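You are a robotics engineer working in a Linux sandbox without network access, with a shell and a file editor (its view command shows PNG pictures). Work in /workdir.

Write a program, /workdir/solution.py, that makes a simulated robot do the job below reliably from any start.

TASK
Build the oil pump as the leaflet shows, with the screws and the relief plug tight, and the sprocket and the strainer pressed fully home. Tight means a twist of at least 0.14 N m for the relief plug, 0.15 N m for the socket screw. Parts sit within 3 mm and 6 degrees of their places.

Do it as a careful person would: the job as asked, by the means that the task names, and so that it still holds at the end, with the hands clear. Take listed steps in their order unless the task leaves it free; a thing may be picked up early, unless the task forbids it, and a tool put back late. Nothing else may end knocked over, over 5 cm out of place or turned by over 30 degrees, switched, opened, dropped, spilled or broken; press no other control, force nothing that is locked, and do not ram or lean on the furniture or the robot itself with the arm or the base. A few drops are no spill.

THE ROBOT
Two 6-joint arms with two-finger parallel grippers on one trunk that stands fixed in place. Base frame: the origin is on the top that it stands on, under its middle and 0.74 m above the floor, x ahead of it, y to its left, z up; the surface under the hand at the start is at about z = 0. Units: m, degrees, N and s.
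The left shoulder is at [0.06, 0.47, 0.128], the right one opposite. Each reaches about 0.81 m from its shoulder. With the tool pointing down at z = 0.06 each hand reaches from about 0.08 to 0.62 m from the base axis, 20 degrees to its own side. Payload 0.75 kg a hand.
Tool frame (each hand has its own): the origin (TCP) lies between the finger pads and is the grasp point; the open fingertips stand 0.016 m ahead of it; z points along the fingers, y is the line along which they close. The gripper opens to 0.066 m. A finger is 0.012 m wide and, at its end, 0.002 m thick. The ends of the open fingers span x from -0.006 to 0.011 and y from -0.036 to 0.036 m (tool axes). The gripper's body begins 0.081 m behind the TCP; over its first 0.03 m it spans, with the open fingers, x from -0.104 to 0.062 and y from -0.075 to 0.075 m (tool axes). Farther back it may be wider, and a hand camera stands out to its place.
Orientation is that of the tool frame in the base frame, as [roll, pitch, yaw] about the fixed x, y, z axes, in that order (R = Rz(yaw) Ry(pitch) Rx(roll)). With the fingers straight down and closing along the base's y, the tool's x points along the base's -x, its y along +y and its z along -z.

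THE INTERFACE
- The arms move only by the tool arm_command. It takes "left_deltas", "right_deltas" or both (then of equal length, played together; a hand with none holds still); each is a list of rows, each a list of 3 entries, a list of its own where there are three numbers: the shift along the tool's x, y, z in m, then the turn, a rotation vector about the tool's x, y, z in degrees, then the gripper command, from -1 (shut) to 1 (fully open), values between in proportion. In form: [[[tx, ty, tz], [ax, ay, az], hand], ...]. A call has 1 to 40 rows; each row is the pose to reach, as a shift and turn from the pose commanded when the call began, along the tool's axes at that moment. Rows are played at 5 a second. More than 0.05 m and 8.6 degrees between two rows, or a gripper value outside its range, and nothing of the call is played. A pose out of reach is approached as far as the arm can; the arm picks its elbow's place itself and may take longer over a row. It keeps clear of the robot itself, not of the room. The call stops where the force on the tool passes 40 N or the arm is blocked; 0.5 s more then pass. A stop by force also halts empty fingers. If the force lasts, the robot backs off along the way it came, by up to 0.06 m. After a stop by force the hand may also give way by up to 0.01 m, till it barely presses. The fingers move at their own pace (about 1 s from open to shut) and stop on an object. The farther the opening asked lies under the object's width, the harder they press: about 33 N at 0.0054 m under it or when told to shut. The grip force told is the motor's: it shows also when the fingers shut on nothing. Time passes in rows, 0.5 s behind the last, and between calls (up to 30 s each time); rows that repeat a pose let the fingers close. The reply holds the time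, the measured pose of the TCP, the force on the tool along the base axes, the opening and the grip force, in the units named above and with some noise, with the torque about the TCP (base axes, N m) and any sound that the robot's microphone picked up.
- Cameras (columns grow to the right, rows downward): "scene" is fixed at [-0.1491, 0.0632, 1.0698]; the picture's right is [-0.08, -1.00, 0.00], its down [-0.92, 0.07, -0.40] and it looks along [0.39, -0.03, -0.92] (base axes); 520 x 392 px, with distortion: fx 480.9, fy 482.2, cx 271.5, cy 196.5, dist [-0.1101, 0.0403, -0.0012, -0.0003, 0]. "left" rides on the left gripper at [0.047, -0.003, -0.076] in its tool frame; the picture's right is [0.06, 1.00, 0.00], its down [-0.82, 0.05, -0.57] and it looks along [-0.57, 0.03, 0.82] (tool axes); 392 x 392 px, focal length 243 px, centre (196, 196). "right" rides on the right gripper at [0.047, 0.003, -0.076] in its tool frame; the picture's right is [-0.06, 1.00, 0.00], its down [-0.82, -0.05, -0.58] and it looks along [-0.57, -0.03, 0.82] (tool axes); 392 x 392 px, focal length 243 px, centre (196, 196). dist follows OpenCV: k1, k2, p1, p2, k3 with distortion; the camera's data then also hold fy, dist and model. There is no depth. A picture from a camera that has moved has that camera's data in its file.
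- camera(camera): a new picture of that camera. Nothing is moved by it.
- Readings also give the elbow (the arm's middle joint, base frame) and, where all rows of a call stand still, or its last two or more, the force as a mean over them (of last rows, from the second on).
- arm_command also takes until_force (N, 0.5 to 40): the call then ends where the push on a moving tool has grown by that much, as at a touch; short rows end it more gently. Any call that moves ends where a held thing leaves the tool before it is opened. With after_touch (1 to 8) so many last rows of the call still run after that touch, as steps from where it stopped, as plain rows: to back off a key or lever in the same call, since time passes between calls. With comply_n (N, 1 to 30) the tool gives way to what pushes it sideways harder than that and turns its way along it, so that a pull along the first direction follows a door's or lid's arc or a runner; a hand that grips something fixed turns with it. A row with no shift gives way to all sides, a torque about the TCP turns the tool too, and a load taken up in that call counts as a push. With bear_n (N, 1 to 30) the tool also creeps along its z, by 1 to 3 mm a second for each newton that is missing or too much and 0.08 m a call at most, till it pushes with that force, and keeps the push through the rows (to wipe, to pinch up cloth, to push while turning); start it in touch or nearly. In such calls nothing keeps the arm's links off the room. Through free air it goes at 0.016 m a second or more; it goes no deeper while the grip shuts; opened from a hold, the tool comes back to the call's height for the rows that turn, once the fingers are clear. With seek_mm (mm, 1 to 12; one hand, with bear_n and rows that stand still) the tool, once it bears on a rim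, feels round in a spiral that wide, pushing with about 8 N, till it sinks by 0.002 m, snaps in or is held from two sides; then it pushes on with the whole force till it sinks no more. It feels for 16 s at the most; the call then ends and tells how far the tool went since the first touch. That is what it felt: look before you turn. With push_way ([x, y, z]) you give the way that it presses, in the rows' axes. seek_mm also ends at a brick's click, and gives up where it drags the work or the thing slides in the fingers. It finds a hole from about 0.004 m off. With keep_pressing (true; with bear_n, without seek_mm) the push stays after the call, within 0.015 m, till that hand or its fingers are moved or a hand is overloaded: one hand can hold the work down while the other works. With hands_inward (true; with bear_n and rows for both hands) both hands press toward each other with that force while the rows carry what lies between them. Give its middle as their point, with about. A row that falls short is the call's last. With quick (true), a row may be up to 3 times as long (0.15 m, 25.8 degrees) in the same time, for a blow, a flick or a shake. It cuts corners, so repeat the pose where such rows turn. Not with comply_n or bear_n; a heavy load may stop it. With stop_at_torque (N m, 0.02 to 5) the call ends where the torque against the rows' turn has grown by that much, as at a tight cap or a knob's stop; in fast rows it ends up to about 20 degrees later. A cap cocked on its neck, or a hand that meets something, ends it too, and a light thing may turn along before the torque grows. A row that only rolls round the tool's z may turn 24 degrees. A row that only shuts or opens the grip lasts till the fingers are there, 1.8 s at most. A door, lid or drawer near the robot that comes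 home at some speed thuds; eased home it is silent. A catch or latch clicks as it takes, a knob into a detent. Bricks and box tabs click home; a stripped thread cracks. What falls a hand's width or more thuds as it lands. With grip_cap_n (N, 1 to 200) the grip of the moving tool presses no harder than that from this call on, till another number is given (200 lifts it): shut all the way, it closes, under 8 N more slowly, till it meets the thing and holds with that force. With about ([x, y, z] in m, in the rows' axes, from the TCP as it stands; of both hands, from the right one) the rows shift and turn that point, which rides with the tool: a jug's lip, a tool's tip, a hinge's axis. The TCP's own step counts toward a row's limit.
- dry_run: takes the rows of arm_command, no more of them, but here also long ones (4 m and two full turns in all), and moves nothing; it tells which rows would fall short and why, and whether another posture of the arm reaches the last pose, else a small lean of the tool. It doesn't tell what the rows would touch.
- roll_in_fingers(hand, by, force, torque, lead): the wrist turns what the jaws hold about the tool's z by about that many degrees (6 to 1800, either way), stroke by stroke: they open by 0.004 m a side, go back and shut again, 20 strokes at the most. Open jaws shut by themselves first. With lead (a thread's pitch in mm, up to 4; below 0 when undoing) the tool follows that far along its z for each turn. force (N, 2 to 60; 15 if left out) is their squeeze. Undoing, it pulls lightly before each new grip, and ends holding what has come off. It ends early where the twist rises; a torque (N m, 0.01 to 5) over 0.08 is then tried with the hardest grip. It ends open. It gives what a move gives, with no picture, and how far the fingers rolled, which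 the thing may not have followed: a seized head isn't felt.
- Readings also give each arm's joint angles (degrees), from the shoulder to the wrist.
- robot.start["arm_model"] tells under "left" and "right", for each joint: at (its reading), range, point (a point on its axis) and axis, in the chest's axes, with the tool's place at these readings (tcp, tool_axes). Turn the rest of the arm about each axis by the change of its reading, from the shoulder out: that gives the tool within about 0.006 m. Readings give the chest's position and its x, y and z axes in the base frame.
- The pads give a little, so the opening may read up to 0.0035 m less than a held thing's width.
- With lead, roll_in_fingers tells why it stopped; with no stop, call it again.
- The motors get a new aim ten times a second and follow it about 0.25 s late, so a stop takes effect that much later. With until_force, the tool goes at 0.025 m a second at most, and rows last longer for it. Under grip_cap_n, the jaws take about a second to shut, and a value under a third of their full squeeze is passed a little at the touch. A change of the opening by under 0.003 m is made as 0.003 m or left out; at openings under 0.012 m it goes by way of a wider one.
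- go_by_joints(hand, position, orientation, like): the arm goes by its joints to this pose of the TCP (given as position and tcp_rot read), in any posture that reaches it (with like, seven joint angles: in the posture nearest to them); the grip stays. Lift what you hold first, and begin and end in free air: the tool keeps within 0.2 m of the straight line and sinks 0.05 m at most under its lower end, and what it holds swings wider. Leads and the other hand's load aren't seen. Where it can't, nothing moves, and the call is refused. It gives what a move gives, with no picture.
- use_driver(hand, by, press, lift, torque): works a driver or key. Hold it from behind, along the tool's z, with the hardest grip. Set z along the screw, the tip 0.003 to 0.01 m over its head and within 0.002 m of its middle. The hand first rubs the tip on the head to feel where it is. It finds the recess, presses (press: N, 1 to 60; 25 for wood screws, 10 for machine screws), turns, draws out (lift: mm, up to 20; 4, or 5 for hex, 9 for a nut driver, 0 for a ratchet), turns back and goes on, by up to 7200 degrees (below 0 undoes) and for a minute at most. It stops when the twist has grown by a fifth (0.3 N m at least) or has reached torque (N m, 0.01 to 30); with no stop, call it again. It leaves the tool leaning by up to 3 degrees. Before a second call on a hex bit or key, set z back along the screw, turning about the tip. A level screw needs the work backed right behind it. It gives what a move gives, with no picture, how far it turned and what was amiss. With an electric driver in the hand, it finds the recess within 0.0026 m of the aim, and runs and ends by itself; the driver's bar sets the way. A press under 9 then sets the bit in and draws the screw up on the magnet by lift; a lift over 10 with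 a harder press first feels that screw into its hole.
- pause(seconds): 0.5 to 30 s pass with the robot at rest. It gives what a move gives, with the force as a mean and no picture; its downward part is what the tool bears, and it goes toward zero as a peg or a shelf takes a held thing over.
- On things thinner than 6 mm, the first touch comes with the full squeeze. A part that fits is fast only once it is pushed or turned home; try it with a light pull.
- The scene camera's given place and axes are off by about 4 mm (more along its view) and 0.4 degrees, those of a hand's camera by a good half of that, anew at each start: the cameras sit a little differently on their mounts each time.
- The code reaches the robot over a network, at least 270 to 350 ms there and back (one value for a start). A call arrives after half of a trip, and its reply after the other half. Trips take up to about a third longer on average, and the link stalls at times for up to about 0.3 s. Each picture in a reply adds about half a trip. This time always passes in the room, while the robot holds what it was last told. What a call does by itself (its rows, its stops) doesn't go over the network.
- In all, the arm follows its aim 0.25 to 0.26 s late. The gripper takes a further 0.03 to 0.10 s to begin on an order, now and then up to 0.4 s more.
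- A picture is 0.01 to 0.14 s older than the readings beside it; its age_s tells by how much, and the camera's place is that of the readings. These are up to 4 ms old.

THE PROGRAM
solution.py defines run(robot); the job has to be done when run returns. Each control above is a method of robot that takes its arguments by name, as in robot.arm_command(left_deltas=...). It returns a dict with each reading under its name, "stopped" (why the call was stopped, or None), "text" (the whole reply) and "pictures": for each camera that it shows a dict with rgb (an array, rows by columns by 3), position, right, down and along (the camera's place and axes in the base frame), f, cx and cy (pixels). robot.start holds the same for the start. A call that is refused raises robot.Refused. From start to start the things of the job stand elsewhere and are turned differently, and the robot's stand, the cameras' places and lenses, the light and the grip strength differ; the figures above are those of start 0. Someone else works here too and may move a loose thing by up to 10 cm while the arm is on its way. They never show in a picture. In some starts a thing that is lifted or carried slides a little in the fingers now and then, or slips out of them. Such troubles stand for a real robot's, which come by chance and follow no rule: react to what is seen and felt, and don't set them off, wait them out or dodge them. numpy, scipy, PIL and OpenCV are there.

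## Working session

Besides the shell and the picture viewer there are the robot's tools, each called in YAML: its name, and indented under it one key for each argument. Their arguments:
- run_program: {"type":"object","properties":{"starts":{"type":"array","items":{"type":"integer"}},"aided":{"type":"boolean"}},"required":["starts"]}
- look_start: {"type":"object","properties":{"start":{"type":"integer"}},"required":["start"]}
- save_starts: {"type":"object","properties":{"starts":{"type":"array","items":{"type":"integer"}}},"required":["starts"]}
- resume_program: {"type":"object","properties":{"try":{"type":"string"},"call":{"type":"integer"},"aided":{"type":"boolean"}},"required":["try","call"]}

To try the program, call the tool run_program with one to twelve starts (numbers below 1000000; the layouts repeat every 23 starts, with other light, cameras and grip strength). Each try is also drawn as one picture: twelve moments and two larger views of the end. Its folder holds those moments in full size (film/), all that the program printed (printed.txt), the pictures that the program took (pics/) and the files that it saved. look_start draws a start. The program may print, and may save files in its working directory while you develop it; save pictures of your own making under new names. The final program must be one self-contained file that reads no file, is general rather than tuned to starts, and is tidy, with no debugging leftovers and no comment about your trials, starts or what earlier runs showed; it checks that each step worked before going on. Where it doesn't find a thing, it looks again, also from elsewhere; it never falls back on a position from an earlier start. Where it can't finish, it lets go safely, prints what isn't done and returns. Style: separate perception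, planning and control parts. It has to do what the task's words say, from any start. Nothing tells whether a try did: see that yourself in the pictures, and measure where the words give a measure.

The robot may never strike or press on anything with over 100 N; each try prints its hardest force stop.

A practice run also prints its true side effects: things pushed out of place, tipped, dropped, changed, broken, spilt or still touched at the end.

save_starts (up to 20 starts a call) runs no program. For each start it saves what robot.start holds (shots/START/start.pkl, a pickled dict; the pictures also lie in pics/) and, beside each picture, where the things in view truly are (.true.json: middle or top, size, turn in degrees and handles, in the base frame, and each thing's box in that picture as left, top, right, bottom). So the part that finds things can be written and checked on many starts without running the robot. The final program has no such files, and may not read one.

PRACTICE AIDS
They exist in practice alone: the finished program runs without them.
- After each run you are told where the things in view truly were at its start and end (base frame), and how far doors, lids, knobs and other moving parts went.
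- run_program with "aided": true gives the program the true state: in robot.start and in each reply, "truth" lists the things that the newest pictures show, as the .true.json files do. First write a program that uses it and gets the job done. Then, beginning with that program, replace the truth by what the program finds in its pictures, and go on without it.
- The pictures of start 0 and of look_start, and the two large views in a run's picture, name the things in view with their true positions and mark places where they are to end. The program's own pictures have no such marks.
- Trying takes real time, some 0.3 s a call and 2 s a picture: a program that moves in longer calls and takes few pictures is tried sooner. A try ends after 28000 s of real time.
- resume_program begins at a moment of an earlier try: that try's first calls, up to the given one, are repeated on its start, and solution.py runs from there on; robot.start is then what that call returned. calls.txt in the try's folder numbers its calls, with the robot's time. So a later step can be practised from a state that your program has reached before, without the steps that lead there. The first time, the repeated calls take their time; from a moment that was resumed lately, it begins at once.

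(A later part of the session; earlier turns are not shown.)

```bash
cd /workdir && cat src/00_head.py src/10_geom.py src/20_shape.py src/30_things.py
```

```text
"""Builds the gear oil pump of the leaflet with two soft-jointed arms.

Parts of the program, in order: geometry helpers, shapes of the things, perception, arm control,
planning, and the assembly steps. Lengths are in mm and angles in degrees, except at the robot's interface.
"""
import itertools

import cv2
import numpy as np
from scipy.ndimage import map_coordinates
from scipy.spatial import ConvexHull

# ---------------------------------------------------------------------------------------------------------
# Geometry helpers
# ---------------------------------------------------------------------------------------------------------

UP = np.array([0.0, 0.0, 1.0])


def rotation(vector):
    """Rotation matrix of a rotation vector in degrees."""
    return cv2.Rodrigues(np.radians(np.asarray(vector, float)))[0]


def rotation_vector(R):
    axis = np.array([R[2, 1] - R[1, 2], R[0, 2] - R[2, 0], R[1, 0] - R[0, 1]]) / 2
    sine, cosine = np.linalg.norm(axis), (np.trace(R) - 1) / 2
    if sine < 1e-7:
        return np.degrees(axis if cosine > 0 else cv2.Rodrigues(R)[0].ravel())
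    return axis / sine * np.degrees(np.arctan2(sine, cosine))


def nearest_rotation(M):
    u, _, vt = np.linalg.svd(M)
    return u @ vt


def pose(p=(0, 0, 0), R=None):
    T = np.eye(4)
    T[:3, 3] = p
    if R is not None:
        T[:3, :3] = R
    return T


def flat_pose(x, y, z=0.0, yaw=0.0):
    return pose((x, y, z), rotation((0, 0, yaw)))


def inverse(T):
    return pose(-T[:3, :3].T @ T[:3, 3], T[:3, :3].T)


def apply(T, points):
    return np.asarray(points, float) @ T[:3, :3].T + T[:3, 3]


def shifted(T, shift):
    return pose(T[:3, 3] + shift, T[:3, :3])


def nudged(T, step):
    """The pose shifted by step[:3] and turned about its own origin by step[3:], both in the outer frame."""
    return pose(T[:3, 3] + step[:3], rotation(step[3:]) @ T[:3, :3])


def difference(A, B):
    """The step that takes B to A."""
    return np.r_[A[:3, 3] - B[:3, 3], rotation_vector(A[:3, :3] @ B[:3, :3].T)]


def lever(offset):
    """Turns a step of a body's origin into the step of a point that lies offset from it."""
    M = np.eye(6)
    M[:3, 3:] = np.radians(np.cross(np.eye(3), offset).T)
    return M


def between(A, B, count):
    """So many poses in even steps from A to B, without A."""
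    return [nudged(A, difference(B, A) * (k + 1) / count) for k in range(count)]


def pointing_down(yaw, pitch=0.0):
    """The tool's axes with the fingers down, leaning forward by pitch; its camera is on the side away from yaw."""
    return rotation((0, 0, yaw)) @ rotation((0, -pitch, 0)) @ np.diag([-1.0, 1.0, -1.0])


def yaw_of(T):
    return np.degrees(np.arctan2(T[1, 0] - T[0, 1], T[0, 0] + T[1, 1]))


def tilt_of(T):
    return np.degrees(np.arccos(np.clip(T[2, 2], -1, 1)))


def wrapped(angle, period=360.0):
    return (angle + period / 2) % period - period / 2


def heading(angle):
    return np.array([np.cos(np.radians(angle)), np.sin(np.radians(angle)), 0.0])


def unit(v):
    return v / np.maximum(np.linalg.norm(v, axis=-1, keepdims=True), 1e-9)


def arc(x, y, r, start=0.0, end=360.0, count=None):
    """Points on a circle's arc, counterclockwise."""
    count = count or max(3, int(abs(end - start) / 360 * max(24, 3 * r)) + 1)
    a = np.radians(np.linspace(start, end, count))
    return np.c_[x + r * np.cos(a), y + r * np.sin(a)]


def rectangle(hx, hy, r=0.0, x=0.0, y=0.0):
    """A closed counterclockwise outline with corners of radius r."""
    corners = [arc(x + sx * (hx - r), y + sy * (hy - r), r, a, a + 90, 7 if r else 1)
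               for sx, sy, a in ((1, 1, 0), (-1, 1, 90), (-1, -1, 180), (1, -1, 270))]
    return np.vstack(corners + [corners[0][:1]])


def toothed(count, flank):
    """The closed outline of a wheel with a tooth on its x axis; a flank is (radius, half width) from root to tip."""
    flank = np.asarray(flank, float)
    tooth = np.vstack([flank * (1, -1), flank[::-1]])
    return np.vstack([tooth @ rotation((0, 0, 360 * k / count))[:2, :2].T for k in range(count)] + [tooth[:1]])


# ---------------------------------------------------------------------------------------------------------
# Shapes: what a thing hides, and which of its edges show in which colour channel
# ---------------------------------------------------------------------------------------------------------

BRIGHT, BLUE, RED, GOLD, GREEN, ANY = range(6)


class Shape:
    """A rigid thing as convex solids, edge samples and upright cylinder walls, in its own frame.

    An edge sample has a point, a tangent, an outward direction, a colour channel, a sign that is +1 where
    the channel is higher on the inner side, and a flag for edges that show only where they face away.
    """

    def __init__(self):
        self.solids = []
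        self.samples = np.zeros((0, 12))
        self.walls = []

    def hull(self, points):
        points = np.asarray(points, float)
        planes = np.unique(ConvexHull(points).equations.round(4), axis=0)
        self.solids.append((points, planes))
        return self

    def prism(self, outline, z0, z1):
        return self.hull([(x, y, z) for x, y in outline for z in (z0, z1)])

    def cylinder(self, x, y, r, z0, z1):
        return self.prism(arc(x, y, r, count=17), z0, z1)

    def edge(self, outline, z, channel, sign, spacing=2.0, count=None, far_only=False):
        """Samples a level edge whose inner side lies to the left."""
        outline = np.asarray(outline, float)
        steps = np.diff(outline, axis=0)
        along = np.r_[0, np.cumsum(np.linalg.norm(steps, axis=1))]
        count = count or max(2, int(along[-1] / spacing))
        s = (np.arange(count) + 0.5) / count * along[-1]
        points = np.c_[np.interp(s, along, outline[:, 0]), np.interp(s, along, outline[:, 1]), np.full(count, z)]
        tangent = np.c_[unit(steps[np.searchsorted(along, s) - 1]), np.zeros(count)]
        rows = np.c_[points, tangent, np.cross(tangent, UP), np.tile((channel, sign, far_only), (count, 1))]
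        self.samples = np.vstack([self.samples, rows])
        return self

    def line(self, a, b, outward, channel, sign, count):
        """Samples a straight edge that runs in any direction."""
        a, b = np.asarray(a, float), np.asarray(b, float)
        points = a + (np.arange(count)[:, None] + 0.5) / count * (b - a)
        rest = np.tile([*unit(b - a), *outward, channel, sign, 0], (count, 1))
        self.samples = np.vstack([self.samples, np.c_[points, rest]])
        return self

    def ring(self, x, y, r, z, channel, sign, count=24, far_only=False):
        return self.edge(arc(x, y, r, count=3 * count + 1), z, channel, sign, count=count, far_only=far_only)

    def hole(self, x, y, r, z, count=20):
        return self.ring(x, y, r, z, BRIGHT, -1, count)

    def wall(self, x, y, r, z0, z1, channel, sign):
        self.walls.append((x, y, r, z0, z1, channel, sign))
        return self

    def edges_from(self, eye):
        """All edge samples, with the outlines that the round walls have from this point of view."""
        rows = [self.samples]
        for x, y, r, z0, z1, channel, sign in self.walls:
            to_eye = eye[:2] - (x, y)
            bearing = np.degrees(np.arctan2(to_eye[1], to_eye[0]))
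            spread = np.degrees(np.arccos(min(r / max(np.linalg.norm(to_eye), 1e-6), 1.0)))
            for side in (-1, 1):
                out = heading(bearing + side * spread)
                for z in np.linspace(z0, z1, max(3, int((z1 - z0) / 1.2))):
                    rows.append([[x + r * out[0], y + r * out[1], z, *UP, *out, channel, sign, 0]])
        return np.vstack(rows)

    def hides(self, eye, points):
        """Which of the points lie behind or inside the thing, all in its own frame."""
        hidden = np.zeros(len(points), bool)
        rays = points - eye
        for _, planes in self.solids:
            height = planes[:, :3] @ eye + planes[:, 3]
            rate = rays @ planes[:, :3].T
            rate[np.abs(rate) < 1e-9] = 1e-9
            crossing = -height / rate
            enter = np.where(rate < 0, crossing, 0.0).max(axis=1)
            leave = np.where(rate > 0, crossing, 1.0).min(axis=1)
            hidden |= np.maximum(enter, 0.0) < np.minimum(leave, 1.0) - 1e-4
        return hidden


# ---------------------------------------------------------------------------------------------------------
# The things of the job, each in its own frame: origin under its middle, z up
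# ---------------------------------------------------------------------------------------------------------

PLATE_TOP, BODY_TOP, POCKET_FLOOR, COLLAR_TOP, TRAY_TOP = 8.0, 51.5, 27.0, 63.5, 14.7
SHAFT_AT, IDLER_AT, STRAINER_AT, RELIEF_AT = (0, 16), (0, -16), (0, 78), (0, -78)
DOWELS_AT = [(-31, 16), (31, -16)]
SCREWS_AT = [(29, 45), (-29, -45), (-29, 45), (29, -45)]


def body_shape():
    """The pump body on its blue plate."""
    s = Shape().prism(rectangle(70, 115), 0, PLATE_TOP).prism(rectangle(42, 58, 12.3), PLATE_TOP, BODY_TOP - 1)
    s.edge(rectangle(69.8, 114.7), 0, BLUE, 1, 3.0).edge(rectangle(69.8, 114.7), PLATE_TOP, BLUE, 1, 3.0, far_only=True)
    for x in (-58, 58):
        for y in (-103, 103):
            s.cylinder(x, y, 7.2, PLATE_TOP, 15.5).ring(x, y, 8.3, 9.0, BLUE, -1, 16)
    flank = np.vstack([[(19, -58)], arc(29.7, -45.7, 12.3, 270, 360), arc(29.7, 45.7, 12.3, 0, 90), [(19, 58)]])
    lobe = np.vstack([[(16, 58)], arc(0, 78, 16, 0, 180), [(-16, 58)]])
    for side in (1, -1):
        s.prism(lobe * side, PLATE_TOP, BODY_TOP).edge(lobe * side, PLATE_TOP, BLUE, -1, 3.0)
        s.edge(flank * side, BODY_TOP, BRIGHT, 1).edge(flank * side, PLATE_TOP, BLUE, -1, 3.0)
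        s.edge(arc(*SHAFT_AT, 19.9, -25, 205) * side, BODY_TOP, BRIGHT, -1)
    for x, y in SCREWS_AT + DOWELS_AT:
        s.hole(x, y, 4.05, BODY_TOP, 16)
    s.edge(lobe, BODY_TOP, BRIGHT, 1).hole(*STRAINER_AT, 8.45, BODY_TOP, 24)
    s.cylinder(*RELIEF_AT, 15, BODY_TOP, COLLAR_TOP).ring(*RELIEF_AT, 15.1, COLLAR_TOP, BRIGHT, 1, 30)
    return s.hole(*RELIEF_AT, 6.9, COLLAR_TOP)


def tray_shape(half_width):
    s = Shape().prism(rectangle(90, half_width), 0, 3.6).prism(rectangle(70, half_width), 0, TRAY_TOP)
    s.edge(rectangle(90, half_width), 0, RED, 1, 2.5)
    for side in (1, -1):
        end = np.array([(72, -half_width), (90, -half_width), (90, half_width), (72, half_width)])
        s.edge(end * side, 3.6, RED, 1, 2.5, far_only=True)
        s.edge(np.array([(67, half_width), (-67, half_width)]) * side, TRAY_TOP, RED, 1, 2.5, far_only=True)
        s.cylinder(80 * side, 0, 7.2, 0, 11).ring(80 * side, 0, 8.3, 4.6, RED, -1)
    return s


def rod_shape(length):
    return Shape().cylinder(0, 0, 6, 0, length).ring(0, 0, 5.95, length - 1.4, BRIGHT, 1)


def with_teeth(shape, z):
    outline = toothed(9, [(11.95, 2.8), (15.5, 2.7), (18.3, 1.4)])
    return shape.cylinder(0, 0, 17, z, z + 24).edge(outline, z + 23.8, BRIGHT, 1, count=135)


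def pin_shape():
    return rod_shape(37).wall(0, 0, 5.9, 13, 35, ANY, 0)


def drive_gear_shape():
    return with_teeth(rod_shape(92).wall(0, 0, 5.9, 50, 88, ANY, 0), 13)


def idler_gear_shape():
    return with_teeth(Shape(), 0).hole(0, 0, 5.95, 23.6)


def dowel_shape():
    return Shape().cylinder(0, 0, 4, 0, 24).ring(0, 0, 3.6, 22.9, ANY, 0, 16, far_only=True).wall(0, 0, 3.9, 13, 22, ANY, 0)


def piston_shape():
    return Shape().cylinder(0, 0, 7, 0, 22).ring(0, 0, 7.1, 21.3, BRIGHT, 1)


def spring_shape():
    return Shape().cylinder(0, 0, 6, 0, 21).ring(0, 0, 5.9, 20.5, GREEN, 1, far_only=True).wall(0, 0, 6.1, 12, 20, GREEN, 1)


def plug_shape():
    head = arc(0, 0, 13.8, count=7)
    return Shape().cylinder(0, 0, 7, 0, 9).prism(head, 9, 20).edge(head, 18.9, BRIGHT, 1, count=48)


def cover_shape():
    rib = np.array([(-3.1, 2), (-3.1, -41), (3.1, -41), (3.1, 2)])
    s = Shape().prism(rectangle(42, 58, 12), 0, 9.2).edge(rectangle(41.9, 57.6, 11.9), 9.2, BRIGHT, 1, count=150)
    for x, y in SCREWS_AT:
        s.hole(x, y, 4.5, 9.2, 16)
    for x, y in DOWELS_AT:
        s.hole(x, y, 4.3, 9.2, 16)
    s.cylinder(*SHAFT_AT, 13.6, 9.2, 26.7).ring(*SHAFT_AT, 13.6, 26.6, BRIGHT, 1, 30).hole(*SHAFT_AT, 6.2, 26.6)
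    return s.prism(rib, 9.2, 18.3).edge(rib, 18.3, BRIGHT, 1, count=30).edge(rib, 9.2, BRIGHT, -1, count=30)


def screw_shape():
    s = Shape().cylinder(0, 0, 4, 0, 20).cylinder(0, 0, 6.5, 20, 28)
    return s.ring(0, 0, 6.5, 27.5, BRIGHT, 1).hole(0, 0, 3.1, 27.5, 12)


def seal_shape():
    return Shape().cylinder(0, 0, 12, 0, 8).ring(0, 0, 12.3, 6.5, RED, 1, 30).ring(0, 0, 5.9, 6.5, RED, -1)


def sprocket_shape():
    s = Shape().cylinder(0, 0, 24, 0, 6).edge(toothed(20, [(23.2, 2.6), (27, 0.8)]), 5.7, BRIGHT, -1, count=160)
    return s.cylinder(0, 0, 12.8, 6, 18).ring(0, 0, 12.8, 17.6, BRIGHT, 1).hole(0, 0, 6.05, 17.6)


def strainer_shape():
    s = Shape().cylinder(0, 0, 8, 0, 68).wall(0, 0, 7.9, 22, 64, ANY, 0).ring(0, 0, 11, 15.6, BRIGHT, 1)
    return s.cylinder(0, 0, 25, 68, 80).ring(0, 0, 25.1, 80, BRIGHT, 1, 48).ring(0, 0, 25, 67.8, ANY, 0, 48)


def fingers_shape(opening):
    """The fingers in the tool's frame."""
    s = Shape()
    for side in (1, -1):
        def section(half, inner, outer, z):
            return [(x, side * (opening / 2 + y), z) for x in (-half, half) for y in (inner, outer)]

        s.hull(section(3.5, 0, 2.2, 16) + section(7.8, 0.2, 3.6, 14) + section(15, 3.4, 17, -18))
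        s.hull(section(15, 3.4, 17, -18) + section(27, 6.5, 24, -46))
        s.hull(section(27, 6.5, 24, -46) + section(28, 7, 29, -56) + section(24, 7, 29, -81))
    return s


def finger_edges(opening):
    """The edges of the fingers that the hand's camera sees."""
    s = Shape()
    for side in (1, -1):
        for a, b, outward, count in (((7.73, 3.44, 14), (14.31, 16.93, -18), (1, 0, 0.3), 40),
                                     ((-3.13, 0.26, 14), (-20.89, 5.19, -35), (0, -side, 0), 50),
                                     ((2.2, 0.08, 16.23), (-2.2, 0.08, 16.23), (0, -side, 0), 8)):
            s.line(*(np.array([a, b]) + (0, opening / 2, 0)) * (1, side, 1), outward, BRIGHT, -1, count)
    return s
```

```bash
cd /workdir && cat src/40_view.py src/45_fit.py
```

```text
# ---------------------------------------------------------------------------------------------------------
# Perception: pictures and edge fitting
# ---------------------------------------------------------------------------------------------------------

class View:
    """One picture with its lens, split into the colour channels that the edge search uses."""

    MIX = np.array([[0.33, 0.45, 0.22], [-0.8, 0.0, 0.8], [1.0, -1.0, 0.0], [0.4, 0.3, -0.7], [-1.0, 1.0, 0.0]])

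    def __init__(self, picture):
        self.rgb = np.asarray(picture["rgb"], np.float32)
        self.focal = np.array([picture["f"], picture.get("fy", picture["f"])], float)
        self.centre = np.array([picture["cx"], picture["cy"]], float) - 0.5
        self.dist = np.asarray(picture.get("dist", np.zeros(5)), float)
        axes = np.array([picture["right"], picture["down"], picture["along"]]).T
        self.told_pose = pose(np.asarray(picture["position"]) * 1000, nearest_rotation(axes))
        self.smooth = cv2.GaussianBlur(self.rgb, (0, 0), 0.6)
        self.height, self.width = self.rgb.shape[:2]
        self.free = np.ones((self.height, self.width), np.uint8)

    def project(self, points):
        """Pixels of points given in the camera's frame."""
        x = points[..., :2] / np.maximum(points[..., 2:], 1.0)
        if self.dist.any():
            k1, k2, p1, p2, k3 = self.dist
            r2 = np.minimum((x ** 2).sum(-1, keepdims=True), 2.0)
            cross = 2 * x[..., :1] * x[..., 1:]
            x = x * (1 + r2 * (k1 + r2 * (k2 + r2 * k3))) + cross * (p1, p2) + (r2 + 2 * x ** 2) * (p2, p1)
        return x * self.focal + self.centre

    def rays(self, pixels):
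        """Directions of pixels in the camera's frame."""
        K = np.array([[self.focal[0], 0, self.centre[0]], [0, self.focal[1], self.centre[1]], [0, 0, 1]])
        x = cv2.undistortPoints(np.asarray(pixels, float).reshape(-1, 1, 2), K, self.dist).reshape(-1, 2)
        return np.c_[x, np.ones(len(x))]

    def silhouette(self, shape, in_camera, margin=0):
        mask = np.zeros_like(self.free)
        for points, _ in shape.solids:
            pixels = self.project(apply(in_camera, points)).clip(-2000, 2000)
            cv2.fillConvexPoly(mask, cv2.convexHull(np.int32(pixels.round())), 1)
        if margin:
            mask = cv2.dilate(mask, cv2.getStructuringElement(cv2.MORPH_ELLIPSE, (2 * margin + 1,) * 2))
        return mask

    def is_free(self, pixels, free=None):
        free = self.free if free is None else free
        column, row = np.int32(pixels[..., 0].round()), np.int32(pixels[..., 1].round())
        inside = (column >= 3) & (column < self.width - 3) & (row >= 3) & (row < self.height - 3)
        return inside & (free[row.clip(0, self.height - 1), column.clip(0, self.width - 1)] > 0)

    def colours(self, pixels):
        flat = pixels.reshape(-1, 2)
        values = [map_coordinates(self.smooth[..., c], (flat[:, 1], flat[:, 0]), order=1, mode="nearest")
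                  for c in range(3)]
        return np.stack(values, -1).reshape(pixels.shape[:-1] + (3,))

    def place_edges(self, edges, in_camera):
        """Pixels of edge samples and their outward normals in the picture."""
        points = apply(in_camera, edges[:, :3])
        pixels = self.project(points)
        tangent = unit(self.project(points + 0.1 * edges[:, 3:6] @ in_camera[:3, :3].T) - pixels)
        outward = self.project(points + 0.1 * edges[:, 6:9] @ in_camera[:3, :3].T) - pixels
        normals = np.c_[tangent[:, 1], -tangent[:, 0]]
        return pixels, normals * np.sign((normals * outward).sum(1) + 1e-12)[:, None]

    def edge_responses(self, edges, pixels, normals, reach, step=0.5):
        """How much each place along each normal looks like the wanted edge: (offsets, responses)."""
        offsets = np.arange(-reach - 1, reach + 1.01, step)
        sideways = np.array([-0.8, 0.8])[:, None, None, None] * np.c_[-normals[:, 1], normals[:, 0]][:, None]
        colours = self.colours(pixels[:, None] + offsets[:, None] * normals[:, None] + sideways).mean(0)
        gap = int(round(1 / step))
        drop = colours[:, :-2 * gap] - colours[:, 2 * gap:]
        channel, sign = edges[:, 9].astype(int), edges[:, 10:11]
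        response = np.einsum("nkc,nc->nk", drop, self.MIX[np.minimum(channel, GREEN)])
        response = np.where(sign == 0, np.abs(response), response * sign)
        response[channel == ANY] = np.linalg.norm(drop[channel == ANY], axis=2) / 1.5
        return offsets[gap:-gap], response

    def find_edges(self, edges, pixels, normals, reach):
        """The offset along each normal to the likeliest edge, and that edge's contrast."""
        offsets, response = self.edge_responses(edges, pixels, normals, reach)
        mid = response[:, 1:-1]
        peaks = (mid >= response[:, :-2]) & (mid > response[:, 2:])
        merit = np.where(peaks, np.sqrt(np.maximum(mid, 0)), 0) * np.exp(-0.5 * (offsets[1:-1] / reach) ** 2)
        rows, best = np.arange(len(edges)), merit.argmax(1) + 1
        a, b, c = response[rows, best - 1], response[rows, best], response[rows, best + 1]
        fraction = np.clip(0.5 * (a - c) / np.minimum(a - 2 * b + c, -1e-6), -0.5, 0.5)
        return offsets[best] + fraction * (offsets[1] - offsets[0]), np.where(merit.max(1) > 0, b, 0.0)


class Thing:
    """A shape, where it is believed to be, and how well that is known (an information matrix of its pose)."""

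    def __init__(self, name, shape, at=None, spread=None):
        self.name, self.shape = name, shape
        self.pose = np.eye(4) if at is None else at
        self.information = None if spread is None else information_of(spread)


def information_of(spread):
    return np.diag(1.0 / np.asarray(spread, float) ** 2)


def visible_edges(view, camera, things, blockers=()):
    """The edge samples of each thing, in its own frame, that this camera pose can see."""
    eye, found = camera[:3, 3], []
    for thing in things:
        local_eye = apply(inverse(thing.pose), eye)
        edges = thing.shape.edges_from(local_eye)
        points = apply(inverse(camera) @ thing.pose, edges[:, :3])
        faces_away = ((local_eye - edges[:, :3]) * edges[:, 6:9]).sum(1) < 0
        found.append(edges[view.is_free(view.project(points)) & (points[:, 2] > 20) & (faces_away | (edges[:, 11] == 0))])
    probes = np.vstack([apply(t.pose, e[:, :3] + 0.7 * e[:, 6:9] + 0.5 * UP) for t, e in zip(things, found)])
    seen = np.ones(len(probes), bool)
    for thing in [*things, *blockers]:
        back = inverse(thing.pose)
        seen[seen] = ~thing.shape.hides(apply(back, eye), apply(back, probes[seen]))
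    return [e[keep] for e, keep in zip(found, np.split(seen, np.cumsum([len(e) for e in found])[:-1]))]


class Fit:
    """Moves the camera, some things, or both, till their edges lie on those of the picture."""

    EDGE_NOISE = 0.8
    MIN_CONTRAST = 7.0

    def __init__(self, view, camera, things, camera_information=None, moving=(), blockers=()):
        self.view, self.camera, self.blockers = view, camera, blockers
        self.things = [Thing(t.name, t.shape, t.pose) for t in things]
        self.moving = [things.index(t) for t in moving]
        self.priors = [(t.pose, t.information) for t in moving]
        self.priors.append((camera, information_of([1e-4] * 6) if camera_information is None else camera_information))
        self.bloom = 0.0
        self.covariance, self.matched, self.expected = None, {}, {}

    def run(self, reaches, camera=None):
        """Searches within each reach in turn, from the believed camera pose or from the given one."""
        edges, self.camera = None, self.camera if camera is None else camera
        for turn, reach in enumerate(reaches):
            if edges is None or turn == len(reaches) // 2:
                edges = visible_edges(self.view, self.camera, self.things, self.blockers)
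            self.improve(edges, reach)
        return self

    def improve(self, edges, reach):
        size = 6 * len(self.priors) + 1
        rows, offsets, weights = [np.zeros((0, size))], [[]], [[]]
        for index, (thing, own) in enumerate(zip(self.things, edges)):
            self.expected[thing.name], self.matched[thing.name] = len(own), 0
            if not len(own):
                continue
            in_camera = inverse(self.camera) @ thing.pose
            pixels, normals = self.view.place_edges(own, in_camera)
            swell = own[:, 10] * (own[:, 9] == BRIGHT)
            offset, contrast = self.view.find_edges(own, pixels + normals * (self.bloom * swell)[:, None], normals, reach)
            seen = apply(in_camera, own[:, :3])
            pull = np.c_[normals, -(normals * seen[:, :2]).sum(1) / seen[:, 2]] * self.view.focal[0] / seen[:, 2:]
            pull, points = pull @ self.camera[:3, :3].T, apply(thing.pose, own[:, :3])
            J = np.zeros((len(own), size))
            J[:, -7:-1] = -np.c_[pull, np.radians(np.cross(points - self.camera[:3, 3], pull))]
            J[:, -1] = swell
            if index in self.moving:
                k = 6 * self.moving.index(index)
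                J[:, k:k + 6] = np.c_[pull, np.radians(np.cross(points - thing.pose[:3, 3], pull))]
            strong = contrast > self.MIN_CONTRAST
            self.matched[thing.name] = int((strong & (np.abs(offset) < 0.8)).sum())
            rows.append(J)
            offsets.append(offset)
            weights.append(strong * np.minimum(contrast / 30, 1))
        self.solve(np.vstack(rows), np.concatenate(offsets), np.concatenate(weights) / self.EDGE_NOISE ** 2, reach)

    def solve(self, J, offsets, weights, reach):
        poses = [self.things[i].pose for i in self.moving] + [self.camera]
        prior, pull = np.zeros((J.shape[1],) * 2), np.zeros(J.shape[1])
        for k, (now, (before, information)) in enumerate(zip(poses, self.priors)):
            block = slice(6 * k, 6 * k + 6)
            prior[block, block], pull[block] = information, information @ difference(before, now)
        prior[-1, -1] = 1 / 0.15 ** 2
        pull[-1] = -prior[-1, -1] * self.bloom
        step = np.zeros(J.shape[1])
        for scale in (1.0, 0.5, 0.3, 0.25):
            w = weights / (1 + ((offsets - J @ step) / max(scale * reach, 0.45)) ** 2)
            H = prior + J.T @ (J * w[:, None])
            step = np.linalg.solve(H, pull + J.T @ (w * offsets))
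        for k, index in enumerate(self.moving):
            self.things[index].pose = nudged(poses[k], step[6 * k:6 * k + 6])
        self.camera, self.bloom = nudged(self.camera, step[-7:-1]), self.bloom + step[-1]
        self.covariance = np.linalg.inv(H)

    def share(self, *things):
        """Which part of the edges that should show was found, of the given things or of all."""
        names = [t.name for t in things or self.things]
        return sum(self.matched[n] for n in names) / max(sum(self.expected[n] for n in names), 1)

    def count(self):
        return sum(self.matched.values())

    def pose_of(self, thing):
        return next(t.pose for t in self.things if t.name == thing.name)

    def covariance_of(self, thing):
        k = 6 * [self.things[i].name for i in self.moving].index(thing.name)
        return self.covariance[k:k + 6, k:k + 6]


def edge_evidence(view, edges, pixels, normals, blur):
    """How well blurred edges support each of many placements (pixels: placements by samples by 2)."""
    soft = cv2.GaussianBlur(view.rgb, (0, 0), blur)
    channels = np.concatenate([soft @ view.MIX.T.astype(np.float32), soft.mean(2, keepdims=True)], axis=2)
    slope_y, slope_x = np.gradient(channels, axis=(0, 1))
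    column = np.int32(pixels[..., 0] + 0.5).clip(0, view.width - 1)
    row = np.int32(pixels[..., 1] + 0.5).clip(0, view.height - 1)
    channel, sign = edges[:, 9].astype(int), edges[:, 10]
    drop = -(slope_x[row, column, channel] * normals[..., 0] + slope_y[row, column, channel] * normals[..., 1])
    drop = np.where(sign == 0, np.abs(drop), drop * sign)
    return (np.tanh(np.maximum(drop, 0) * blur / 12) * view.is_free(pixels)).mean(-1)


def best_apart(candidates, scores, distance, count):
    """Indices of the best candidates that differ from each other by more than the distance."""
    scores, chosen = scores.astype(float), []
    while len(chosen) < count and np.isfinite(scores).any():
        chosen.append(int(scores.argmax()))
        scores[np.abs(candidates - candidates[chosen[-1]]).max(1) <= distance] = -np.inf
    return chosen


def likely_turns(view, camera, things, span, count):
    """Camera poses, turned by up to span from the given one, from which the things' edges show best."""
    edges = visible_edges(view, camera, things)
    local = [apply(inverse(camera) @ t.pose, e[:, :3]) for t, e in zip(things, edges)]
    normals = [view.place_edges(e, inverse(camera) @ t.pose)[1] for t, e in zip(things, edges)]
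    if sum(map(len, edges)) < 30:
        return []
    some = slice(None, None, max(1, sum(map(len, edges)) // 200))
    edges, local, normals = (np.vstack(a)[some] for a in (edges, local, normals))
    pan, roll = np.arange(-span, span + 0.1, 0.7), np.arange(-0.7 * span, 0.7 * span + 0.1, 1.4)
    turns = np.array([(a, b, c) for a in pan for b in pan for c in roll])
    matrices = np.array([rotation(t) for t in turns])
    scores = edge_evidence(view, edges, view.project((local @ matrices).astype(np.float32)), normals, 2.5)
    return [camera @ pose(R=matrices[i]) for i in best_apart(turns, scores, 1.5, count)]
```

```bash
cd /workdir && cat src/60_chain.py src/62_calibration.py src/67_eye.py
```

```text
# ---------------------------------------------------------------------------------------------------------
# Control: the arm's kinematics, and what the cameras teach about its errors
# ---------------------------------------------------------------------------------------------------------

class Chain:
    """The six joints of one arm, from the model that the robot tells."""

    JOINTS = [0, 1, 3, 4, 5, 6]

    def __init__(self, model, chest):
        self.at = np.array(model["at"], float)[self.JOINTS]
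        self.limits = np.array(model["range"], float)[self.JOINTS]
        self.points = apply(chest, np.array(model["point"])[self.JOINTS] * 1000)
        self.axes = unit(np.array(model["axis"], float)[self.JOINTS]) @ chest[:3, :3].T
        self.tool = chest @ pose(np.array(model["tcp"]) * 1000, nearest_rotation(np.array(model["tool_axes"]).T))

    def place(self, joints):
        """The tool's pose, and a point and the axis of each joint."""
        T, points, axes = np.eye(4), [], []
        for point, axis, turn in zip(self.points, self.axes, joints - self.at):
            points.append(apply(T, point))
            axes.append(T[:3, :3] @ axis)
            R = rotation(axis * turn)
            T = T @ pose(point - R @ point, R)
        return T @ self.tool, np.array(points), np.array(axes)

    def jacobian(self, joints):
        tool, points, axes = self.place(joints)
        return np.vstack([np.radians(np.cross(axes, tool[:3, 3] - points)).T, axes.T])

    def solve(self, target, joints):
        """Joint angles near the given ones for a tool pose, or None if it is out of reach."""
        for _ in range(40):
            miss = difference(target, self.place(joints)[0])
            if np.abs(miss).max() < 0.002:
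                return joints
            J = self.jacobian(joints)
            step = np.linalg.solve(J.T @ J + 1e-4 * np.eye(6), J.T @ miss)
            joints = joints + step * min(1.0, 20 / np.abs(step).max())
        return None

    def gravity_loads(self, joints):
        """The turning effect of the arm's own weight on each joint, in rough N m."""
        tool, points, axes = self.place(joints)
        masses = ((1, (points[1] + points[2]) / 2, 0.8), (2, points[3], 0.7), (4, apply(tool, (-10, 0, -105)), 0.7))
        loads = np.zeros(6)
        for last, centre, mass in masses:
            loads[:last + 1] -= 0.0098 * mass * (np.cross(centre - points, UP) * axes).sum(1)[:last + 1]
        return loads


class Calibration:
    """A Kalman filter on how the tool's true pose differs from the one that the motors tell.

    Its states are joint offsets, gear errors, sag under the arm's weight, the places of the arm's foot and of
    the tool, link lengths, and last a local rest that fades as the hand moves away from its latest fix.
    """

    SPREAD = np.r_[[1.2] * 3, [3.0] * 3, [0.3] * 6, [0.12] * 2, 7, 7, 3, 0.5, 0.5, 1.2, [0.7] * 3, [0.15] * 3, [1.3] * 3]
    LOCAL = np.array([0.6, 0.6, 0.6, 0.15, 0.15, 0.15])
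    PICTURE = np.array([0.1, 0.1, 0.1, 0.04, 0.04, 0.04])

    def __init__(self, chain):
        self.chain = chain
        self.states = np.zeros(len(self.SPREAD) + 6)
        self.covariance = np.diag(np.r_[self.SPREAD, self.LOCAL] ** 2)
        self.last_fix = np.eye(4)

    def linearised(self, joints):
        """The tool's pose with the joint offsets alone, each state's effect on it, and the local rest's share."""
        joints = joints + self.states[:6]
        tool, points, axes = self.chain.place(joints)
        J = self.chain.jacobian(joints)
        links = np.c_[[unit(points[2] - points[1]), unit(points[4] - points[2]), axes[1]], np.zeros((3, 3))].T
        effects = np.c_[J, J * np.radians(joints), (J * self.chain.gravity_loads(joints))[:, 1:3],
                        lever(tool[:3, 3] - points[0]), np.kron(np.eye(2), tool[:3, :3]), links, np.eye(6)]
        away = difference(tool, self.last_fix) / np.repeat([120.0, 60.0], 3)
        return tool, effects, np.exp(-0.5 * away @ away)

    def faded(self, share):
        keep = np.r_[np.ones(len(self.SPREAD)), [share] * 6]
        fresh = np.r_[np.zeros(len(self.SPREAD)), self.LOCAL ** 2 * (1.01 - share ** 2)]
        return self.states * keep, self.covariance * np.outer(keep, keep) + np.diag(fresh)

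    def predict(self, joints):
        """The true pose of the tool at these joint readings, and its covariance."""
        tool, effects, share = self.linearised(joints)
        states, covariance = self.faded(share)
        return nudged(tool, effects[:, 6:] @ states[6:]), effects @ covariance @ effects.T + np.diag(self.PICTURE ** 2)

    def learn(self, joints, seen, seen_covariance):
        """Takes in a pose that a picture has refined from the predicted one."""
        expected, expected_covariance = self.predict(joints)
        self.last_fix, effects, share = self.linearised(joints)
        states, covariance = self.faded(share)
        gain = covariance @ effects.T @ np.linalg.inv(expected_covariance)
        self.states = states + gain @ difference(seen, expected)
        self.covariance = covariance - gain @ (expected_covariance - seen_covariance) @ gain.T

    def expect_change(self):
        """Loosens the local rest, as after a change of load."""
        self.covariance[-6:, -6:] += np.diag(self.LOCAL ** 2)

    def joints_for(self, target, near):
        """The joint readings at which the tool is truly at the target, or None if it is out of reach."""
        joints = self.chain.solve(target, near)
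        for _ in range(3):
            if joints is None:
                return None
            miss = difference(target, self.predict(joints)[0])
            joints = self.chain.solve(nudged(self.chain.place(joints)[0], miss), joints)
        return joints


class Eye:
    """The camera of one hand: finds its own place on the hand, the hand's place in the room, and things."""

    def __init__(self, robot, arm):
        self.robot, self.arm = robot, arm
        self.told_mount = inverse(arm.read) @ View(robot.start["pictures"][arm.side]).told_pose
        self.mount, self.mount_information = self.told_mount, information_of([2.5] * 3 + [0.25] * 3)

    def shoot(self):
        """A new picture, with the fingers masked."""
        view = View(self.robot.camera(camera=self.arm.side)["pictures"][self.arm.side])
        view.free = 1 - view.silhouette(fingers_shape(self.arm.opening), inverse(self.mount), 3)
        return view

    def camera(self):
        """The camera's believed pose and the covariance of that."""
        tool, covariance = self.arm.calibration.predict(self.arm.joints)
        to_camera = lever(tool[:3, :3] @ self.mount[:3, 3])
        return tool @ self.mount, to_camera @ covariance @ to_camera.T

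    def learn_mount(self):
        """Finds the camera's place from the outline of the empty fingers; tells whether that showed well."""
        view = self.shoot()
        view.free[:] = 1
        fingers = Thing("fingers", finger_edges(self.arm.opening))
        fit = Fit(view, self.mount, [fingers], self.mount_information).run((16, 10, 6, 4, 3, 2, 2))
        if fit.share() > 0.6:
            self.mount, self.mount_information = fit.camera, np.linalg.inv(fit.covariance[:6, :6])
        return fit.share() > 0.6

    def fix(self, view, things, moving=(), blockers=()):
        """Refines the camera's pose on things whose place is known; gives the fit, or None if they don't show."""
        camera, covariance = self.camera()
        spread = np.sqrt(np.diag(covariance))
        doubt = spread[3:].max() + spread[:3].max() / 3
        starts = [camera] + (likely_turns(view, camera, things, min(3 * doubt, 8), 3) if doubt > 1 else [])
        reaches = (9, 6, 4, 3, 2, 2) if doubt > 0.4 else (5, 3, 2, 2)
        fits = [Fit(view, camera, things, np.linalg.inv(covariance), moving, blockers).run(reaches, c) for c in starts]
        fit = max(fits, key=Fit.count)
        if fit.share() < 0.45 or fit.count() < 30:
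            return None
        tool = fit.camera @ inverse(self.mount)
        to_tool = lever(tool[:3, 3] - fit.camera[:3, 3])
        self.arm.calibration.learn(self.arm.joints, tool, to_tool @ fit.covariance[-7:-1, -7:-1] @ to_tool.T)
        return fit
```

```bash
cd /workdir && cat src/65_arm.py dev/rec.py
```

```text
class Friction:
    """Learns, for each joint, the band within which its aim may lead it without moving it."""

    def __init__(self):
        self.centre, self.band = np.zeros(6), np.array([0.25, 0.75, 0.35, 0.22, 0.25, 0.22])
        self.covariance = np.tile(np.diag([0.3 ** 2, 0.07 ** 2]), (6, 1, 1))

    def expect_change(self, spread):
        self.covariance[:, 0, 0] += spread ** 2

    def learn(self, lead, moved):
        """A joint that has moved trails its aim by the band's half width; one at rest by no more than that."""
        self.expect_change(min(0.02 + 0.004 * np.linalg.norm(moved), 0.25))
        off = lead - self.centre
        ways = np.where(np.abs(moved) > 0.3, np.sign(moved), np.sign(off) * (np.abs(off) > self.band + 0.1))
        for joint in np.flatnonzero(ways):
            h, P = np.array([1.0, ways[joint]]), self.covariance[joint]
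            gain = P @ h / (h @ P @ h + 0.17 ** 2)
            change = gain * (off[joint] - ways[joint] * self.band[joint])
            self.centre[joint] += change[0]
            self.band[joint] = max(self.band[joint] + change[1], 0.12)
            self.covariance[joint] = P - np.outer(gain, h @ P)


class Arm:
    """Moves one arm to true poses, against the friction and the softness of its joints."""

    FULL_OPENING = 66.0
    SHOULDER = 1
    SCATTER = np.array([0.1, 0.1, 0.12, 0.1, 0.1, 0.1])
    STIFFNESS = np.radians([43, 265, 227, 10, 37, 10.4])

    def __init__(self, robot, side):
        self.robot, self.side, start = robot, side, robot.start
        chest = pose(np.array(start["chest position"]) * 1000, nearest_rotation(np.array(start["chest axes"]).T))
        self.chain = Chain(start["arm_model"][side], chest)
        self.calibration, self.friction = Calibration(self.chain), Friction()
        self.note(start)
        self.aim, self.asked_opening = self.joints, self.FULL_OPENING

    def note(self, reply):
        """Takes in the readings of a reply."""
        def reading(name):
            return np.array(reply[f"{self.side}_{name}"], float)

        roll, pitch, yaw = reading("tcp_rot")
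        axes = rotation((0, 0, yaw)) @ rotation((0, pitch, 0)) @ rotation((roll, 0, 0))
        self.joints = reading("joint angles")[Chain.JOINTS]
        self.note_pose(pose(reading("position") * 1000, axes))
        self.opening, self.squeeze = float(reading("opening")) * 1000, float(reading("finger_force"))
        self.force, self.torque, self.reply = reading("ft_force"), reading("torque"), reply

    def note_pose(self, read):
        """Sharpens the coarse joint readings with the reading of the tool's pose."""
        self.read, J = read, self.chain.jacobian(self.joints)
        miss = difference(read, self.chain.place(self.joints)[0])
        self.joints = self.joints + np.linalg.solve(J.T @ J + 0.5 * np.eye(6), J.T @ miss)

    def tool(self):
        return self.calibration.predict(self.joints)[0]

    def play(self, aims, **options):
        """Commands these joint angles, one set to a row; tells whether all rows were played."""
        grip = 2 * self.asked_opening / self.FULL_OPENING - 1
        for first in range(0, len(aims), 20):
            part, back = aims[first:first + 20], inverse(self.chain.place(self.aim)[0])
            steps = [back @ self.chain.place(aim)[0] for aim in part]
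            rows = [[(s[:3, 3] / 1000).tolist(), rotation_vector(s[:3, :3]).tolist(), grip] for s in steps]
            self.note(self.robot.arm_command(**{self.side + "_deltas": rows}, **options))
            self.aim = part[-1]
            if self.reply["stopped"]:
                return False
        return True

    def rows_to(self, last, aim, stride):
        """Even steps from one aim to another, none longer than the stride or than a row may turn."""
        count = 1
        while True:
            aims = np.linspace(last, aim, count + 1)
            poses = [self.chain.place(a)[0] for a in aims]
            steps = np.array([difference(b, a) for a, b in zip(poses, poses[1:])]).reshape(-1, 2, 3)
            over = (np.linalg.norm(steps, axis=2) / (stride, 8.0)).max()
            if over <= 1:
                return list(aims[1:])
            count = int(np.ceil(count * over))

    def follow(self, path, stride=40.0, free=True, **options):
        """Goes through these joint readings, each joint being led by its friction."""
        aims, path = [self.aim], [self.joints, *path]
        for here, there in zip(path, path[1:]):
            lead = self.friction.centre + self.friction.band * np.clip((there - here) / 0.1, -1, 1)
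            aims += self.rows_to(aims[-1], there + lead, stride)
        done = self.play(aims[1:] + aims[-1:], **options)
        if done and free:
            self.friction.learn(self.aim - self.joints, path[-1] - path[-2])
        return done

    def nudge(self, change, extra=0.0):
        """Moves some joints a little, and leaves the aim in the middle of their friction, where they hold still."""
        rest = self.joints + change + self.friction.centre
        push = rest + np.sign(change) * (self.friction.band + extra)
        return self.play(self.rows_to(self.aim, push, 40.0) + [push, push, rest])

    def dip_way(self, point):
        """How a point of the tool moves for each mm that the shoulder alone raises it, and the turn for that."""
        motion = lever(self.tool()[:3, :3] @ point)[:3] @ self.chain.jacobian(self.joints)[:, self.SHOULDER]
        return motion / motion[2], np.eye(6)[self.SHOULDER] / motion[2]

    def correction(self, miss, point, tolerance):
        """The change of joints that best makes up for a miss at a point of the tool, moving few of them."""
        J = lever(self.tool()[:3, :3] @ point) @ self.chain.jacobian(self.joints) / tolerance[:, None]
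        miss, options = miss / tolerance, []
        for used in list(itertools.product((0, 1), repeat=6))[1:]:
            change = np.linalg.lstsq(J * used, miss, rcond=None)[0] * used
            options.append((np.sum((J @ change - miss) ** 2) + 0.5 * np.sum((J * self.SCATTER * used) ** 2), change))
        return min(options, key=lambda option: option[0])[1]

    def line_up(self, target, point, heights, sideways=0.25, turn=0.6, tries=14):
        """Brings a point of the tool to where a dip of the shoulder takes it to its place in the target pose.

        It ends between the two heights over that place, and gives the sideways miss that is left.
        """
        tolerance, extra = np.array([sideways, sideways, 0.8, 0.8, 0.8, turn]), np.zeros(6)
        for attempt in range(tries + 1):
            tool, way = self.tool(), self.dip_way(point)[0]
            miss = np.r_[apply(target, point) - apply(tool, point), difference(target, tool)[3:]]
            inside = heights[0] <= -miss[2] <= heights[1]
            miss[:3] += way * (-miss[2] if inside else np.mean(heights))
            if attempt == tries or (inside and np.hypot(*miss[:2]) < sideways and (np.abs(miss[3:]) < 1.5 * tolerance[3:]).all()):
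                return np.hypot(*miss[:2])
            before, change = self.joints, self.correction(miss, point, tolerance)
            self.nudge(change, extra)
            done = (self.joints - before) * np.sign(change)
            extra = np.where(change == 0, extra, (extra + 0.4 * (np.abs(change) - done).clip(-0.2, 0.2)).clip(-0.2, 0.4))

    def dip(self, point, depth):
        """Lowers a point of the tool by the shoulder alone, which leaves no sideways scatter."""
        return self.nudge(-depth * self.dip_way(point)[1])

    def bear(self, force, point):
        """Pushes with a point of the tool, each joint being led by as much as it will give."""
        J = lever(self.tool()[:3, :3] @ point)[:3] @ self.chain.jacobian(self.joints)
        give = np.degrees(J.T @ force) / 1000 / self.STIFFNESS
        aim = self.joints + self.friction.centre + give
        return self.play(list(np.linspace(self.aim, aim, 5)[1:]) + [aim] * 3)




# ---- development harness ----
import pickle, time, os, sys, traceback
np.set_printoptions(precision=2, suppress=True, linewidth=190)
class Recorder:
    def __init__(s, robot):
        s.robot, s.start, s.Refused, s.log = robot, robot.start, robot.Refused, []
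        s.truth = robot.start.get('truth')
    def __getattr__(s, name):
        def call(**kw):
            try: r = getattr(s.robot, name)(**kw)
            except s.Refused as e:
                s.log.append((name, kw, ('refused', str(e)))); raise
            s.log.append((name, kw, r)); return r
        return call
    def save(s): pickle.dump((s.start, s.log), open('rec.pkl', 'wb'))
LOG = []
def log(*a):
    with open('log.txt', 'a') as f: print(*a, file=f)
def run(robot):
    rec = Recorder(robot)
    try: experiment(rec)
    except Exception: print(traceback.format_exc()[-1200:])
    finally:
        rec.save(); pickle.dump(LOG, open('log.pkl', 'wb'))
```

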